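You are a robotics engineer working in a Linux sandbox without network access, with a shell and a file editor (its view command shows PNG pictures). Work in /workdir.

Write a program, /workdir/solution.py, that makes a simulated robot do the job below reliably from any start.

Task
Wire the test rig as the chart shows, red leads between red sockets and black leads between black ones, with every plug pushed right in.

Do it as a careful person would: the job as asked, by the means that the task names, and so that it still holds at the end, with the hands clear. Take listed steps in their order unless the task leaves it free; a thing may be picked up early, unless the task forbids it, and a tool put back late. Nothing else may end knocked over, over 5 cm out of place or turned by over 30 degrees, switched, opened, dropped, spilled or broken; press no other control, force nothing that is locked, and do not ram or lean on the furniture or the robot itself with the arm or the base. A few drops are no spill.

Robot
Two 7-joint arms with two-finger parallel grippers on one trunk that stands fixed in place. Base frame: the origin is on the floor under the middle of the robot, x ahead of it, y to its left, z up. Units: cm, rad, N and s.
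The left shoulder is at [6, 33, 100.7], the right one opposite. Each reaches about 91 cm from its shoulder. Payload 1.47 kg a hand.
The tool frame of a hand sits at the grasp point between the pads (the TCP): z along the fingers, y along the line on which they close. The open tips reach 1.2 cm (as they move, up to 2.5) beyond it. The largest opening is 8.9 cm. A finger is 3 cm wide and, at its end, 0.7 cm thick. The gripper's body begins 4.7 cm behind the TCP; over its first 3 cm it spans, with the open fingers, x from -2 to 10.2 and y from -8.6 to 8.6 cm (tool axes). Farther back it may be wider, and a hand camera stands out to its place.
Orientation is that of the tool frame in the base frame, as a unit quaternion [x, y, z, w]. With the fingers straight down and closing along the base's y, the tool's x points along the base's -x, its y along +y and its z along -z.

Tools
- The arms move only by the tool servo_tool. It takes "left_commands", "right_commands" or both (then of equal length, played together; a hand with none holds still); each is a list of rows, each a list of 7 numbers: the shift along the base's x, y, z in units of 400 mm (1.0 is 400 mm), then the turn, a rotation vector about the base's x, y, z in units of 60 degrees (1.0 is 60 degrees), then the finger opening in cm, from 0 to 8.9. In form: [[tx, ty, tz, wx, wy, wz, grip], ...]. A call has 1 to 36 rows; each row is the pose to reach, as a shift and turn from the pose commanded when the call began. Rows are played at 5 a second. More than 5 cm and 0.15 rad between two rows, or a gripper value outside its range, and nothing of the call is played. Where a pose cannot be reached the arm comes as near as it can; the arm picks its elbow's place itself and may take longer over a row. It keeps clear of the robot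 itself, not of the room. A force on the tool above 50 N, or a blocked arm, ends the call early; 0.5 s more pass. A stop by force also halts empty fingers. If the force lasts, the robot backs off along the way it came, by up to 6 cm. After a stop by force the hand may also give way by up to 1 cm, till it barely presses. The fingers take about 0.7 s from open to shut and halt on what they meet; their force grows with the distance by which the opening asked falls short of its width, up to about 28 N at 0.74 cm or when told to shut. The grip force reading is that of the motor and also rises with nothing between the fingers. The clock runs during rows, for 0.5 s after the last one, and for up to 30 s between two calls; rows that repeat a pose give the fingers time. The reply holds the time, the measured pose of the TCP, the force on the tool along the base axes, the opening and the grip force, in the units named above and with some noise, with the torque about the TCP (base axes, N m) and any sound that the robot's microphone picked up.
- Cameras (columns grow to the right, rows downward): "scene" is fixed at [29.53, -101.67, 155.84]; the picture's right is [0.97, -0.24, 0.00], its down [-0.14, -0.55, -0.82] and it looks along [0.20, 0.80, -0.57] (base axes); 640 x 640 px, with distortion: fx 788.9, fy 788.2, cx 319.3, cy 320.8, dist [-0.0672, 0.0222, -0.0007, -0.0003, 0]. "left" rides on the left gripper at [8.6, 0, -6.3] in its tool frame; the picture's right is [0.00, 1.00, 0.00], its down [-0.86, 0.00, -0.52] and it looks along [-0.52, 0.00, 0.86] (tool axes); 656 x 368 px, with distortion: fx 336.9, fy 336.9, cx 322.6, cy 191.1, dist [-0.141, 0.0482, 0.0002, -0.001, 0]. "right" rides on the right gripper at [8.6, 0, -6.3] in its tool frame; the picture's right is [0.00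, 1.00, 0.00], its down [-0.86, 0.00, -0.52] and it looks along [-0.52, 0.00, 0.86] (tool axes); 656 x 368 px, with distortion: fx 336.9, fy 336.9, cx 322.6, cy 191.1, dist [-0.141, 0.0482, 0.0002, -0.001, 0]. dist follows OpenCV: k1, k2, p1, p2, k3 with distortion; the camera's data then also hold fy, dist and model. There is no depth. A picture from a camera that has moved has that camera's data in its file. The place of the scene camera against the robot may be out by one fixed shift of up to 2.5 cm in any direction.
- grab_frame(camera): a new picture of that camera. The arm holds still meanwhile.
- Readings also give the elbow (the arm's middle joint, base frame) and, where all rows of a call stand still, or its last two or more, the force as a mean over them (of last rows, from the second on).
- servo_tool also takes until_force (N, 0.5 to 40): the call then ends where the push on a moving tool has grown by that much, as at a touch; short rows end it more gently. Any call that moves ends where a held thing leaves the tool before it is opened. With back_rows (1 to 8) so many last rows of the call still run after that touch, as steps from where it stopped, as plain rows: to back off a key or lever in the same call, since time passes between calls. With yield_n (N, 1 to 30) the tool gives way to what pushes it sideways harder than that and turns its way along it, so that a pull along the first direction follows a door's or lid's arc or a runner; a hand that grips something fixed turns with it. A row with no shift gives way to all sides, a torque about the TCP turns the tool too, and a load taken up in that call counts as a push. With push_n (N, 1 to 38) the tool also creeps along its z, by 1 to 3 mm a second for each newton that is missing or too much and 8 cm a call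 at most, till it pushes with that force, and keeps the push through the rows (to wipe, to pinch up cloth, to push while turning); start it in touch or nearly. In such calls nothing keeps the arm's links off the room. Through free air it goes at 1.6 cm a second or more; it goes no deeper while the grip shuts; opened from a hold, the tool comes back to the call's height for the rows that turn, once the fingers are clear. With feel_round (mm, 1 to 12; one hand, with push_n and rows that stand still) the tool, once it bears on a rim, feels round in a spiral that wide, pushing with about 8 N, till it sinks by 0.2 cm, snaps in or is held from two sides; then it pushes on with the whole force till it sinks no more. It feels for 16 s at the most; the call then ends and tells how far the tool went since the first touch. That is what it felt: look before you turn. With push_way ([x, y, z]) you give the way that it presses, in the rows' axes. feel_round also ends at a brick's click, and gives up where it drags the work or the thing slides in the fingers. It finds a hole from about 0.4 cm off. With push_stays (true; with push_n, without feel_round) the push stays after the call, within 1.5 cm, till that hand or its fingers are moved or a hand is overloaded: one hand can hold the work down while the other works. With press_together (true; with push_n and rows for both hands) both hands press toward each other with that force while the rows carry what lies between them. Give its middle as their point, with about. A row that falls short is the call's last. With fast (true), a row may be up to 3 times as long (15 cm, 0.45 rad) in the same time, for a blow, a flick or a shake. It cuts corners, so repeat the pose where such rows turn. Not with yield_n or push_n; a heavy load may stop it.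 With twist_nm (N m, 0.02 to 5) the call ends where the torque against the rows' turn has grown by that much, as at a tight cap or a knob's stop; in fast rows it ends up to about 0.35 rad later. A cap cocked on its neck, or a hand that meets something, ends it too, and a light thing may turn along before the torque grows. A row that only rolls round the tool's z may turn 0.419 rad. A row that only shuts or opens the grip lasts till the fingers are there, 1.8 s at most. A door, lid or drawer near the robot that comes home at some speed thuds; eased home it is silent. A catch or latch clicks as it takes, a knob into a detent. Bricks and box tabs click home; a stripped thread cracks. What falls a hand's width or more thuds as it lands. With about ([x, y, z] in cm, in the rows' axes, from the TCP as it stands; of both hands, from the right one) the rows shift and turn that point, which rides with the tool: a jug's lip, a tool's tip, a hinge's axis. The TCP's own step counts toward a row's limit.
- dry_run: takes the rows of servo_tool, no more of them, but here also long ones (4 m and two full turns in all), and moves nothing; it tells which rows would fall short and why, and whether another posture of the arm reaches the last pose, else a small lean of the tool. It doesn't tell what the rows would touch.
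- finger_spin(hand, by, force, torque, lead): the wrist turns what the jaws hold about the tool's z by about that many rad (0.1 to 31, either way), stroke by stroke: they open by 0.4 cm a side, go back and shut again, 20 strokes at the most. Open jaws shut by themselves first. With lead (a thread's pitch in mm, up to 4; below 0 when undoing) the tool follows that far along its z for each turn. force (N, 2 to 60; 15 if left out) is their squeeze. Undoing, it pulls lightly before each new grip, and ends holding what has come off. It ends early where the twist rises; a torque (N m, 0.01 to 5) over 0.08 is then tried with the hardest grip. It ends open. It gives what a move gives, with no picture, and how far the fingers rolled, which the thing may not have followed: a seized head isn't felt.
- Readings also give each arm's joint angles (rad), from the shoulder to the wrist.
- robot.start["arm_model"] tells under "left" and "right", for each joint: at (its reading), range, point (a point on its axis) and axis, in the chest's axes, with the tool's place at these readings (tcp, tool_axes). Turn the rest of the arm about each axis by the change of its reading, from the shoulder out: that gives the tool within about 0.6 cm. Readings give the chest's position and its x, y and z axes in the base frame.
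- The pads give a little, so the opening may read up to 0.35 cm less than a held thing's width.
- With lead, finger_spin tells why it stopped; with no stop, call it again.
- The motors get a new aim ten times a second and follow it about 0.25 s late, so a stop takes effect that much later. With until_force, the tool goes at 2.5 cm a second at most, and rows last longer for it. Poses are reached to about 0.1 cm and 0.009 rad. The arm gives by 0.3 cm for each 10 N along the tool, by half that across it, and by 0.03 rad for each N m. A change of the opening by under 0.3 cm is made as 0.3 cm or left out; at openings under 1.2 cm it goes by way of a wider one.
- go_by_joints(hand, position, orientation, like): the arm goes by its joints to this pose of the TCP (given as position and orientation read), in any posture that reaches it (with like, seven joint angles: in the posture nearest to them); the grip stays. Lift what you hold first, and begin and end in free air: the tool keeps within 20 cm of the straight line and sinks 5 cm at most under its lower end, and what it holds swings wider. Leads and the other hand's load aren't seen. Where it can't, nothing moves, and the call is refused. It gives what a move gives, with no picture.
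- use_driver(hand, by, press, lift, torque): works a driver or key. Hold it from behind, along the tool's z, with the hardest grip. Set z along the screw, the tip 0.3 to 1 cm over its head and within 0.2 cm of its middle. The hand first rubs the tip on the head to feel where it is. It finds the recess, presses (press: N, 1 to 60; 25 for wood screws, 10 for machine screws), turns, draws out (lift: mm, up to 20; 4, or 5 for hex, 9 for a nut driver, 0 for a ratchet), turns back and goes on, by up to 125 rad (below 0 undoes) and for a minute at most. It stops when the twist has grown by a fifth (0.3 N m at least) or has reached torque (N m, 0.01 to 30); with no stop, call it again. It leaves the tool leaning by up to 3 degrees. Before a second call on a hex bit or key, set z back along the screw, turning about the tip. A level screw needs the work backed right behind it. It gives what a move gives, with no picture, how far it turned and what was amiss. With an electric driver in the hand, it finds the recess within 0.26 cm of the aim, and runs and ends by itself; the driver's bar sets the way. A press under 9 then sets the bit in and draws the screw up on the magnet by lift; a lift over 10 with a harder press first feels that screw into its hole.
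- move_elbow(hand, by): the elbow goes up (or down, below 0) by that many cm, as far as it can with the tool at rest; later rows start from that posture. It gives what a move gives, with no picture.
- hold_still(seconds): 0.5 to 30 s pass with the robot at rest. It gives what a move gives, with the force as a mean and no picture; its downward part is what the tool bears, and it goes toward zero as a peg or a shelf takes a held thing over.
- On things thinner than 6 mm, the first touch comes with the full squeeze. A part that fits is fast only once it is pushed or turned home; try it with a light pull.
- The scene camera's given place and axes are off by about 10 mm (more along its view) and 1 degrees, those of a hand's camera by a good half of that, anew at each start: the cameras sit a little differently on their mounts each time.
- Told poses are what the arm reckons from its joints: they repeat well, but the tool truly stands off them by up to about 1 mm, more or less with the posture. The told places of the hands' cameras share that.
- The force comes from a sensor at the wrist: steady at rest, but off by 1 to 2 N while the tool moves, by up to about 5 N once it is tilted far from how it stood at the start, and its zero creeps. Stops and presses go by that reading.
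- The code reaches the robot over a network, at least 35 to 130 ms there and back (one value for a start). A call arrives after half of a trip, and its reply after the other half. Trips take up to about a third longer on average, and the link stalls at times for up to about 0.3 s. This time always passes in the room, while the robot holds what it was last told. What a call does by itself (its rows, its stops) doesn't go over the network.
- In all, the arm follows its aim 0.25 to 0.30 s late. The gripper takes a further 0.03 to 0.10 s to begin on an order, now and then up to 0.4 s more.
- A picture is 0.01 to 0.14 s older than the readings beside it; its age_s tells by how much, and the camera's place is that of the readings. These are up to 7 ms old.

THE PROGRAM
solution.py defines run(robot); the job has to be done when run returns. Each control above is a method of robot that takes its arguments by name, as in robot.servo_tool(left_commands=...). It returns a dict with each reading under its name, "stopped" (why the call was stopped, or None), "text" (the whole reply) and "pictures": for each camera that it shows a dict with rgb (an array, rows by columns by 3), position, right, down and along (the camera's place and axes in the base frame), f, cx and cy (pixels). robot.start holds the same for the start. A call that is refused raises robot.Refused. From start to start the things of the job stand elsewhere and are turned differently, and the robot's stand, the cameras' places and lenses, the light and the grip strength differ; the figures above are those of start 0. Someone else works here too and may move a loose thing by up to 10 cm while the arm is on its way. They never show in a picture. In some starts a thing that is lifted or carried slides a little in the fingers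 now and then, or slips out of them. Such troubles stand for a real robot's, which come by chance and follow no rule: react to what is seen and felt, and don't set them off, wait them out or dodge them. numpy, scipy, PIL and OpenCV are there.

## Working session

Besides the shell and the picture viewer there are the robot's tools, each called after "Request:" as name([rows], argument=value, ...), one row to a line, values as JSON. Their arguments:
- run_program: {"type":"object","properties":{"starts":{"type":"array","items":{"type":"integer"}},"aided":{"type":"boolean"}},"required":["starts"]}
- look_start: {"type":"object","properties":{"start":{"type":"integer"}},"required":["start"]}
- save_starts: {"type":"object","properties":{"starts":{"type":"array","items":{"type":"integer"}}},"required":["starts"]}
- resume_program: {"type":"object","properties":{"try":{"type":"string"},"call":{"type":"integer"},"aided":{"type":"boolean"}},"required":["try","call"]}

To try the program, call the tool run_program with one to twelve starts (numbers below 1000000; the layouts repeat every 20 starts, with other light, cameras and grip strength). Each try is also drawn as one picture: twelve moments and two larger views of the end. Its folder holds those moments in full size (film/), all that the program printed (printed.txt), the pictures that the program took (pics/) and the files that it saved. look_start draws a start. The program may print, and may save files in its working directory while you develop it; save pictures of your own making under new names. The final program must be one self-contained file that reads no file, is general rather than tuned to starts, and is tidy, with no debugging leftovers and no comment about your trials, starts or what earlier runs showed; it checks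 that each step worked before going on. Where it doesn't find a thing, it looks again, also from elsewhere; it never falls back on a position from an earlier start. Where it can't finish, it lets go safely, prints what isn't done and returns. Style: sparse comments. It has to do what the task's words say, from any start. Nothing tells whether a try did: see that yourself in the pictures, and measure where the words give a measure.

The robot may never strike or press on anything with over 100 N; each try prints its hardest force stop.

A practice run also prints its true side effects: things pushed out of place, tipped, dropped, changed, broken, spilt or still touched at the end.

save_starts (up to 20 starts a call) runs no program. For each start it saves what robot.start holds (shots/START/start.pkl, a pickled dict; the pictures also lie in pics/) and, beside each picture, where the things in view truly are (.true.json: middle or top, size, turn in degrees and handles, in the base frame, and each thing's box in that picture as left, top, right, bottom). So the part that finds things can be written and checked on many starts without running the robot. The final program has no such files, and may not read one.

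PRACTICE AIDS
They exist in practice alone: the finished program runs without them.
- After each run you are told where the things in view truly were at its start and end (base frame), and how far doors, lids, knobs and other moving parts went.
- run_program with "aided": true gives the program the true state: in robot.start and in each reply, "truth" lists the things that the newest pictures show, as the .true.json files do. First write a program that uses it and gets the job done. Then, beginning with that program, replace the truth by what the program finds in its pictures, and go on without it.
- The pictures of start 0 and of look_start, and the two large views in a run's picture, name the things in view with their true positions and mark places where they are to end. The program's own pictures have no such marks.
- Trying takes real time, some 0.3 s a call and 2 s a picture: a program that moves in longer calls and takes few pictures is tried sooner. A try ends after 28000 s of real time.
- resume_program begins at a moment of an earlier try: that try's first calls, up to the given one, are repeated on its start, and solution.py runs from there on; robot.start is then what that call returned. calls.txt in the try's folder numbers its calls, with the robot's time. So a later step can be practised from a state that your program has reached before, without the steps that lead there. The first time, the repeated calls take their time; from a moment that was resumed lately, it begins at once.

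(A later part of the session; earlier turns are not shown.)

Request:
run_program(starts=[322,323,324,325,326,327,328])

```text
start 322: the program ran to its end; ended at 1452 s after 712 calls; force stops 0; side effects: none; picture: runs/047_start322/film.png
truly, at the start (base frame, cm): red test lead middle [44.7, 21.1, 74.3]; red banana plug middle [44.9, 33.7, 74.6], turned 133.0 degrees; red banana plug middle [49.0, 33.0, 74.6], turned 168.0 degrees; black test lead middle [53.4, 24.4, 74.3]; black banana plug middle [54.0, 37.0, 74.6], turned 166.0 degrees; black banana plug middle [58.1, 36.1, 74.6], turned 167.0 degrees; red test lead middle [57.2, 0.3, 74.3]; red banana plug middle [54.4, 12.7, 74.6], turned 145.0 degrees; red banana plug middle [58.6, 12.9, 74.6], turned -178.0 degrees; black test lead middle [47.5, -8.9, 74.3]; black banana plug middle [45.3, 3.6, 74.6], turned 35.0 degrees; black banana plug middle [49.5, 3.5, 74.6], turned -179.0 degrees; red test lead middle [42.2, -31.3, 74.3]; red banana plug middle [43.3, -18.4, 74.6], turned -14.0 degrees; red banana plug middle [47.9, -20.3, 74.6], turned -16.0 degrees; black test lead middle [57.6, -29.0, 74.3]
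truly, at the end (base frame, cm): red test lead middle [65.6, 20.6, 81.5]; red banana plug middle [67.7, 30.8, 81.3], turned 95.0 degrees; red banana plug middle [66.3, 17.3, 80.8], turned 52.0 degrees; black test lead middle [73.1, 18.8, 85.8]; black banana plug middle [66.1, 13.9, 80.8], turned 36.0 degrees; black banana plug middle [67.6, 27.4, 81.3], turned -161.0 degrees; red test lead middle [63.9, -4.9, 84.4]; red banana plug middle [67.0, -15.6, 82.8], turned -6.0 degrees; red banana plug middle [65.8, 8.3, 80.8], turned 62.0 degrees; black test lead middle [64.8, -9.0, 83.4]; black banana plug middle [65.6, 4.9, 80.8], turned 61.0 degrees; black banana plug middle [66.6, -19.0, 82.8], turned -31.0 degrees; red test lead middle [64.2, -16.5, 83.5]; red banana plug middle [65.2, -0.7, 80.8], turned 48.0 degrees; red banana plug middle [65.3, -29.0, 82.8], turned -15.0 degrees; black test lead middle [63.8, -19.3, 83.7]
OUT-IN, red: the arm has no way from a plug to its socket
OUT-IN, black: a plug is no longer where it was seen
The black plug in HIGH does not seem to be right in.
HIGH-TWEETER, black: the fingers closed to 0.3 cm, which is not the width of the barrel

start 323: the program ran to its end; ended at 2115 s after 1030 calls; force stops 0; side effects: none; picture: runs/047_start323/film.png
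truly, at the start (base frame, cm): red test lead middle [45.4, 32.0, 74.4]; red banana plug middle [40.1, 43.7, 74.6], turned 16.0 degrees; red banana plug middle [44.6, 44.5, 74.7], turned -1.0 degrees; black test lead middle [47.9, 36.1, 74.3]; black banana plug middle [49.0, 48.8, 74.6], turned 166.0 degrees; black banana plug middle [53.0, 47.7, 74.6], turned 167.0 degrees; red test lead middle [48.2, 5.8, 74.3]; red banana plug middle [48.1, 18.5, 74.6], turned 131.0 degrees; red banana plug middle [52.2, 17.8, 74.6], turned 169.0 degrees; black test lead middle [36.5, 1.5, 74.1]; black banana plug middle [41.6, 13.2, 74.6], turned -34.0 degrees; black banana plug middle [45.1, 10.8, 74.6], turned -34.0 degrees; red test lead middle [42.6, -32.0, 74.3]; red banana plug middle [39.6, -19.8, 74.6], turned 133.0 degrees; red banana plug middle [43.8, -19.4, 74.6], turned -177.0 degrees; black test lead middle [47.5, -22.6, 74.3]
truly, at the end (base frame, cm): red test lead middle [58.8, 25.5, 82.7]; red banana plug middle [63.4, 36.0, 81.3], turned -64.0 degrees; red banana plug middle [59.4, 22.9, 80.8], turned 55.0 degrees; black test lead middle [57.9, 24.7, 83.0]; black banana plug middle [63.9, 32.7, 81.3], turned -132.0 degrees; black banana plug middle [59.8, 19.6, 80.8], turned 75.0 degrees; red test lead middle [59.0, 0.1, 82.4]; red banana plug middle [60.4, 14.0, 80.8], turned 103.0 degrees; red banana plug middle [61.4, -9.0, 82.8], turned -47.0 degrees; black test lead middle [59.4, -3.1, 83.5]; black banana plug middle [60.8, 10.6, 80.8], turned 85.0 degrees; black banana plug middle [61.0, -12.4, 82.8], turned 31.0 degrees; red test lead middle [59.5, -9.8, 83.8]; red banana plug middle [60.1, -22.5, 82.8], turned -57.0 degrees; red banana plug middle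 [61.4, 5.1, 80.8], turned -86.0 degrees; black test lead middle [58.6, -13.8, 83.7]
OUT-IN, red: a plug could not be carried to its socket (stopped in row 2 (left hand): the held thing left the tool; the commanded pose is now the measured one)
OUT-IN, red: the fingers missed a plug that stands in its socket
OUT-IN, red: the other end of a red lead was not found
OUT-IN, red: the other end of a red lead was not found
OUT-IN, black: a plug could not be carried to its socket (stopped in row 6 (left hand): the force on the tool changed by as much as was asked; the commanded pose now lies on the row's line, as far along as the tool got)
OUT-IN, black: the arm has no way from a plug to its socket
OUT-IN, black: a plug has turned too far in the fingers

start 324: the program ran to its end; ended at 1367 s after 674 calls; force stops 0; side effects: none; picture: runs/047_start324/film.png
truly, at the start (base frame, cm): red test lead middle [43.7, 20.5, 74.3]; red banana plug middle [42.4, 33.1, 74.6], turned 139.0 degrees; red banana plug middle [46.6, 32.8, 74.6], turned 175.0 degrees; black test lead middle [53.5, 29.5, 74.3]; black banana plug middle [47.8, 40.8, 74.6], turned -165.0 degrees; black banana plug middle [51.8, 42.1, 74.6], turned -164.0 degrees; red test lead middle [59.4, -11.6, 74.3]; red banana plug middle [56.9, -1.9, 74.6], turned -143.0 degrees; red banana plug middle [60.2, 0.7, 74.6], turned -144.0 degrees; black test lead middle [54.0, -5.2, 74.3]; black banana plug middle [51.1, 6.7, 74.6], turned -168.0 degrees; black banana plug middle [55.2, 7.6, 74.6], turned -168.0 degrees; red test lead middle [44.9, -27.4, 74.3]; red banana plug middle [42.7, -15.0, 74.6], turned 144.0 degrees; red banana plug middle [46.9, -15.0, 74.6], turned 179.0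 degrees; black test lead middle [57.9, -33.2, 74.3]
truly, at the end (base frame, cm): red test lead middle [64.9, 19.6, 81.4]; red banana plug middle [64.1, 29.8, 81.3], turned 111.0 degrees; red banana plug middle [67.7, 16.5, 80.8], turned 7.0 degrees; black test lead middle [65.3, 19.9, 81.1]; black banana plug middle [64.2, 26.4, 81.3], turned -90.0 degrees; black banana plug middle [67.8, 13.1, 80.8], turned 16.0 degrees; red test lead middle [64.9, -5.4, 83.1]; red banana plug middle [68.1, 7.5, 80.8], turned 9.0 degrees; red banana plug middle [67.3, -15.6, 82.8], turned -51.0 degrees; black test lead middle [65.8, -9.8, 82.8]; black banana plug middle [68.2, 4.1, 80.8], turned 63.0 degrees; black banana plug middle [67.3, -19.0, 82.8], turned -17.0 degrees; red test lead middle [68.6, -16.4, 85.0]; red banana plug middle [68.5, -1.5, 80.8], turned 55.0 degrees; red banana plug middle [67.4, -29.1, 82.8], turned -18.0 degrees; black test lead middle [66.1, -20.1, 85.1]

start 325: the program ran to its end; ended at 1799 s after 819 calls; force stops 0; side effects: none; picture: runs/047_start325/film.png
truly, at the start (base frame, cm): red test lead middle [38.9, 21.0, 74.3]; red banana plug middle [31.4, 31.2, 74.6], turned 170.0 degrees; red banana plug middle [35.1, 33.1, 74.6], turned -154.0 degrees; black test lead middle [42.2, 35.0, 74.3]; black banana plug middle [37.2, 46.6, 74.6], turned -168.0 degrees; black banana plug middle [41.3, 47.6, 74.6], turned -167.0 degrees; red test lead middle [32.7, -4.7, 74.3]; red banana plug middle [37.9, 6.8, 74.6], turned 109.0 degrees; red banana plug middle [41.4, 4.4, 74.6], turned 145.0 degrees; black test lead middle [27.7, 5.9, 74.3]; black banana plug middle [28.2, 18.5, 74.6], turned -11.0 degrees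; black banana plug middle [32.3, 17.7, 74.6], turned 167.0 degrees; red test lead middle [33.5, -31.0, 74.3]; red banana plug middle [28.9, -19.1, 74.6], turned 14.0 degrees; red banana plug middle [32.3, -18.7, 74.6], turned 12.0 degrees; black test lead middle [37.8, -28.9, 74.4]
truly, at the end (base frame, cm): red test lead middle [50.5, 23.4, 84.0]; red banana plug middle [50.6, 34.8, 81.3], turned 112.0 degrees; red banana plug middle [49.8, 22.4, 80.8], turned -2.0 degrees; black test lead middle [49.5, 24.5, 82.3]; black banana plug middle [49.9, 19.0, 80.8], turned 55.0 degrees; black banana plug middle [51.0, 31.4, 81.3], turned 74.0 degrees; red test lead middle [49.7, -0.5, 84.2]; red banana plug middle [50.1, 13.4, 80.8], turned 65.0 degrees; red banana plug middle [49.0, -10.1, 82.8], turned -23.0 degrees; black test lead middle [48.9, -4.9, 83.6]; black banana plug middle [50.2, 10.0, 80.8], turned 20.0 degrees; black banana plug middle [49.2, -13.5, 82.8], turned 19.0 degrees; red test lead middle [48.5, -11.7, 83.9]; red banana plug middle [50.4, 4.4, 80.8], turned 49.0 degrees; red banana plug middle [49.6, -23.6, 82.8], turned 19.0 degrees; black test lead middle [47.9, -13.1, 85.0]
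LOW-WOOFER, black: the other end of a black lead was not found
HIGH-TWEETER, black: a plug could not be carried to its socket (stopped in row 8 (right hand): the force on the tool changed by as much as was asked; the commanded pose now lies on the row's line, as far along as the tool got)
OUT-IN, red: the arm has no way from a plug to its socket

start 326: the program ran to its end; ended at 1445 s after 702 calls; force stops 0; side effects: none; picture: runs/047_start326/film.png
truly, at the start (base frame, cm): red test lead middle [46.8, 16.7, 74.3]; red banana plug middle [44.9, 28.7, 74.6], turned -174.0 degrees; red banana plug middle [49.1, 29.3, 74.6], turned -173.0 degrees; black test lead middle [52.2, 26.9, 74.3]; black banana plug middle [51.4, 39.6, 74.6], turned 170.0 degrees; black banana plug middle [55.5, 38.9, 74.6], turned 170.0 degrees; red test lead middle [54.9, -11.0, 74.3]; red banana plug middle [54.5, 0.1, 74.6], turned 178.0 degrees; red banana plug middle [58.7, 0.0, 74.6], turned 177.0 degrees; black test lead middle [48.1, 1.4, 74.3]; black banana plug middle [51.0, 13.7, 74.6], turned 157.0 degrees; black banana plug middle [54.9, 12.0, 74.6], turned 156.0 degrees; red test lead middle [47.6, -32.8, 74.3]; red banana plug middle [44.6, -20.5, 74.6], turned 178.0 degrees; red banana plug middle [48.7, -20.2, 74.6], turned -177.0 degrees; black test lead middle [57.9, -30.0, 74.3]
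truly, at the end (base frame, cm): red test lead middle [65.7, 20.4, 81.5]; red banana plug middle [67.2, 16.3, 80.8], turned 33.0 degrees; red banana plug middle [64.4, 30.0, 81.3], turned -72.0 degrees; black test lead middle [64.5, 15.5, 82.2]; black banana plug middle [64.1, 26.6, 81.3], turned 103.0 degrees; black banana plug middle [67.1, 12.9, 80.8], turned 7.0 degrees; red test lead middle [64.0, -8.2, 83.9]; red banana plug middle [66.8, 7.3, 80.8], turned 13.0 degrees; red banana plug middle [64.7, -15.6, 82.8], turned -41.0 degrees; black test lead middle [63.4, -9.4, 82.3]; black banana plug middle [66.7, 3.9, 80.8], turned 46.0 degrees; black banana plug middle [64.6, -19.0, 82.8], turned -20.0 degrees; red test lead middle [66.4, -16.1, 85.2]; red banana plug middle [66.4, -1.6, 80.8], turned 49.0 degrees; red banana plug middle [64.3, -29.1, 82.8], turned -26.0 degrees; black test lead middle [68.4, -19.0, 87.5]
OUT-IN, red: the arm found no way to a plug

start 327: the program ran to its end; ended at 1733 s after 819 calls; force stops 0; side effects: none; picture: runs/047_start327/film.png
truly, at the start (base frame, cm): red test lead middle [31.5, 26.2, 74.3]; red banana plug middle [25.4, 37.3, 74.6], turned 152.0 degrees; red banana plug middle [29.4, 38.7, 74.6], turned -162.0 degrees; black test lead middle [37.9, 25.2, 74.3]; black banana plug middle [33.9, 37.0, 74.6], turned 52.0 degrees; black banana plug middle [38.0, 38.0, 74.6], turned -168.0 degrees; red test lead middle [35.6, -0.3, 74.3]; red banana plug middle [34.2, 12.2, 74.6], turned 122.0 degrees; red banana plug middle [38.4, 12.0, 74.6], turned 175.0 degrees; black test lead middle [22.6, -9.8, 74.3]; black banana plug middle [24.8, 2.7, 74.6], turned -19.0 degrees; black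 banana plug middle [28.7, 1.3, 74.6], turned -19.0 degrees; red test lead middle [29.8, -31.6, 74.3]; red banana plug middle [25.9, -19.9, 74.6], turned 79.0 degrees; red banana plug middle [30.1, -18.9, 74.6], turned 151.0 degrees; black test lead middle [36.4, -32.6, 74.3]
truly, at the end (base frame, cm): red test lead middle [44.0, 20.6, 81.1]; red banana plug middle [48.1, 29.6, 81.3], turned 86.0 degrees; red banana plug middle [44.2, 16.8, 80.8], turned 30.0 degrees; black test lead middle [45.8, 22.0, 82.7]; black banana plug middle [44.2, 13.4, 80.8], turned 36.0 degrees; black banana plug middle [48.5, 26.3, 81.3], turned -137.0 degrees; red test lead middle [43.8, -6.5, 85.0]; red banana plug middle [47.5, -14.6, 82.8], turned -38.0 degrees; red banana plug middle [44.3, 7.8, 80.8], turned 169.0 degrees; black test lead middle [44.6, -9.8, 82.1]; black banana plug middle [44.3, 4.4, 80.8], turned 51.0 degrees; black banana plug middle [46.9, -17.9, 82.8], turned -37.0 degrees; red test lead middle [44.1, -15.7, 82.4]; red banana plug middle [44.3, -1.2, 80.8], turned 51.0 degrees; red banana plug middle [45.1, -27.8, 82.8], turned -45.0 degrees; black test lead middle [45.2, -18.5, 85.3]
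OUT-IN, black: the arm found no way to a plug

start 328: the program ran to its end; ended at 1627 s after 781 calls; force stops 0; side effects: none; picture: runs/047_start328/film.png
truly, at the start (base frame, cm): red test lead middle [31.9, 39.7, 74.4]; red banana plug middle [28.0, 51.6, 74.6], turned -177.0 degrees; red banana plug middle [32.1, 52.5, 74.6], turned -170.0 degrees; black test lead middle [33.8, 34.3, 74.3]; black banana plug middle [37.5, 46.4, 74.7], turned -124.0 degrees; black banana plug middle [41.2, 44.6, 74.6], turned 154.0 degrees; red test lead middle [43.3, -4.8, 74.3]; red banana plug middle [38.8, 7.0, 74.6], turned 13.0 degrees; red banana plug middle [42.9, 7.8, 74.6], turned -170.0 degrees; black test lead middle [30.3, 2.1, 74.3]; black banana plug middle [29.8, 14.8, 74.6], turned 171.0 degrees; black banana plug middle [34.0, 14.3, 74.6], turned 172.0 degrees; red test lead middle [32.9, -28.4, 74.3]; red banana plug middle [31.4, -15.8, 74.6], turned 140.0 degrees; red banana plug middle [35.6, -16.1, 74.6], turned 176.0 degrees; black test lead middle [41.7, -20.1, 74.3]
truly, at the end (base frame, cm): red test lead middle [49.7, 32.2, 80.9]; red banana plug middle [53.6, 40.6, 81.3], turned 13.0 degrees; red banana plug middle [51.1, 27.9, 80.8], turned -71.0 degrees; black test lead middle [51.1, 32.5, 82.3]; black banana plug middle [51.1, 24.5, 80.8], turned -84.0 degrees; black banana plug middle [53.8, 37.2, 81.3], turned -49.0 degrees; red test lead middle [50.0, 4.9, 84.1]; red banana plug middle [50.9, 18.9, 80.8], turned 74.0 degrees; red banana plug middle [53.0, -5.2, 82.8], turned -52.0 degrees; black test lead middle [49.6, 1.3, 83.4]; black banana plug middle [50.9, 15.5, 80.8], turned 78.0 degrees;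 black banana plug middle [52.3, -8.5, 82.8], turned -15.0 degrees; red test lead middle [50.0, -5.1, 83.8]; red banana plug middle [50.8, 9.9, 80.8], turned 60.0 degrees; red banana plug middle [50.2, -18.4, 82.8], turned -21.0 degrees; black test lead middle [48.2, -9.0, 83.3]
OUT-IN, black: no free lead was found
```

```bash
cd /workdir; export OMP_NUM_THREADS=1 OPENBLAS_NUM_THREADS=1; cmp solution.py /tmp/final_047.py && echo same; (timeout 40 python dev/height.py 047 0 5 HIGH,TWEETER v/a.png) & (timeout 20 python dev/height.py 047 5 7 HIGH,TWEETER v/b.png; timeout 25 python dev/height.py 046 7 10 HIGH,TWEETER v/c.png; python -c "
import cv2,numpy as np; cv2.imwrite('v/b.png',np.vstack([cv2.imread('v/b.png'),cv2.imread('v/c.png')]))"); wait
```

```text
same
```

View /workdir/v/a.png

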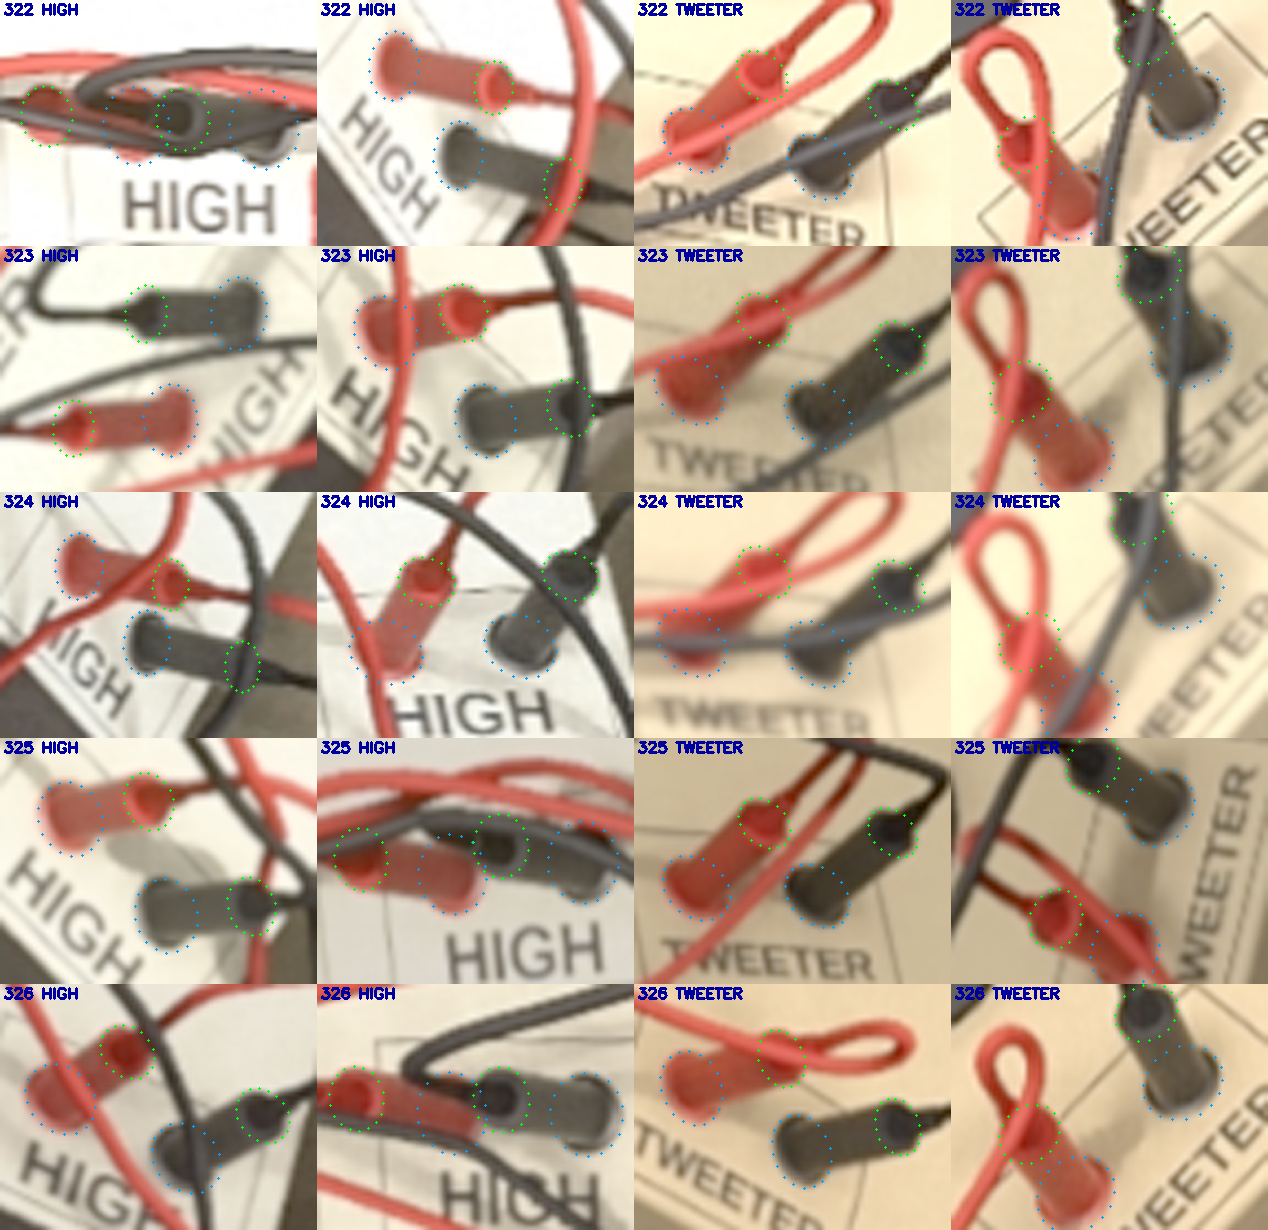

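View /workdir/v/b.png

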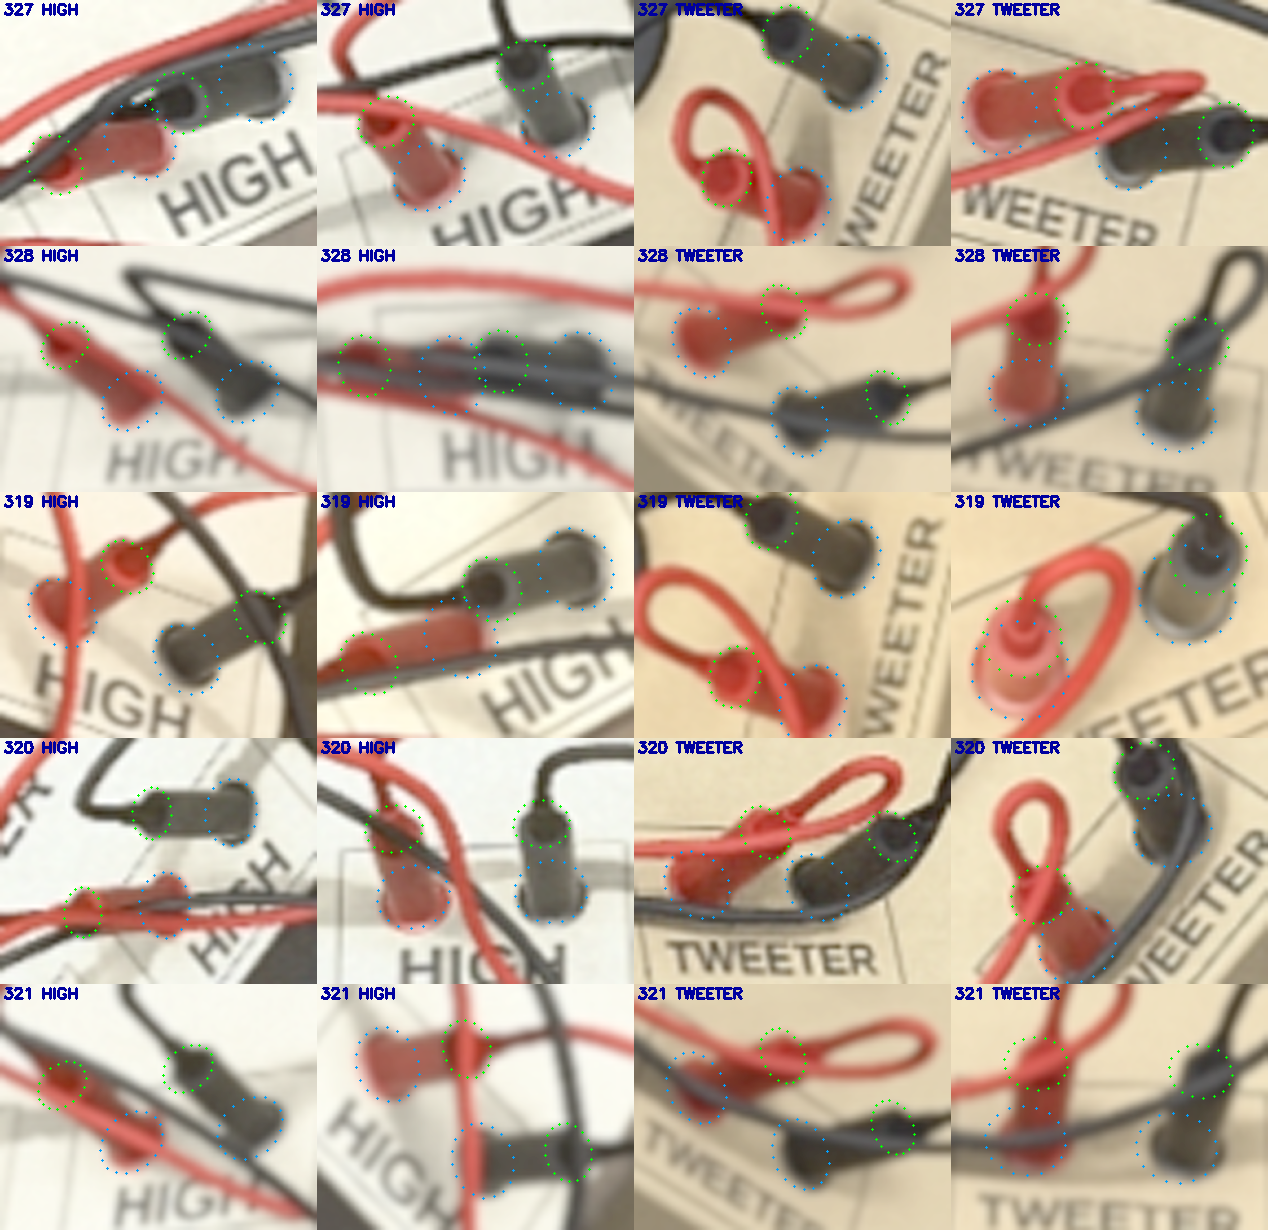

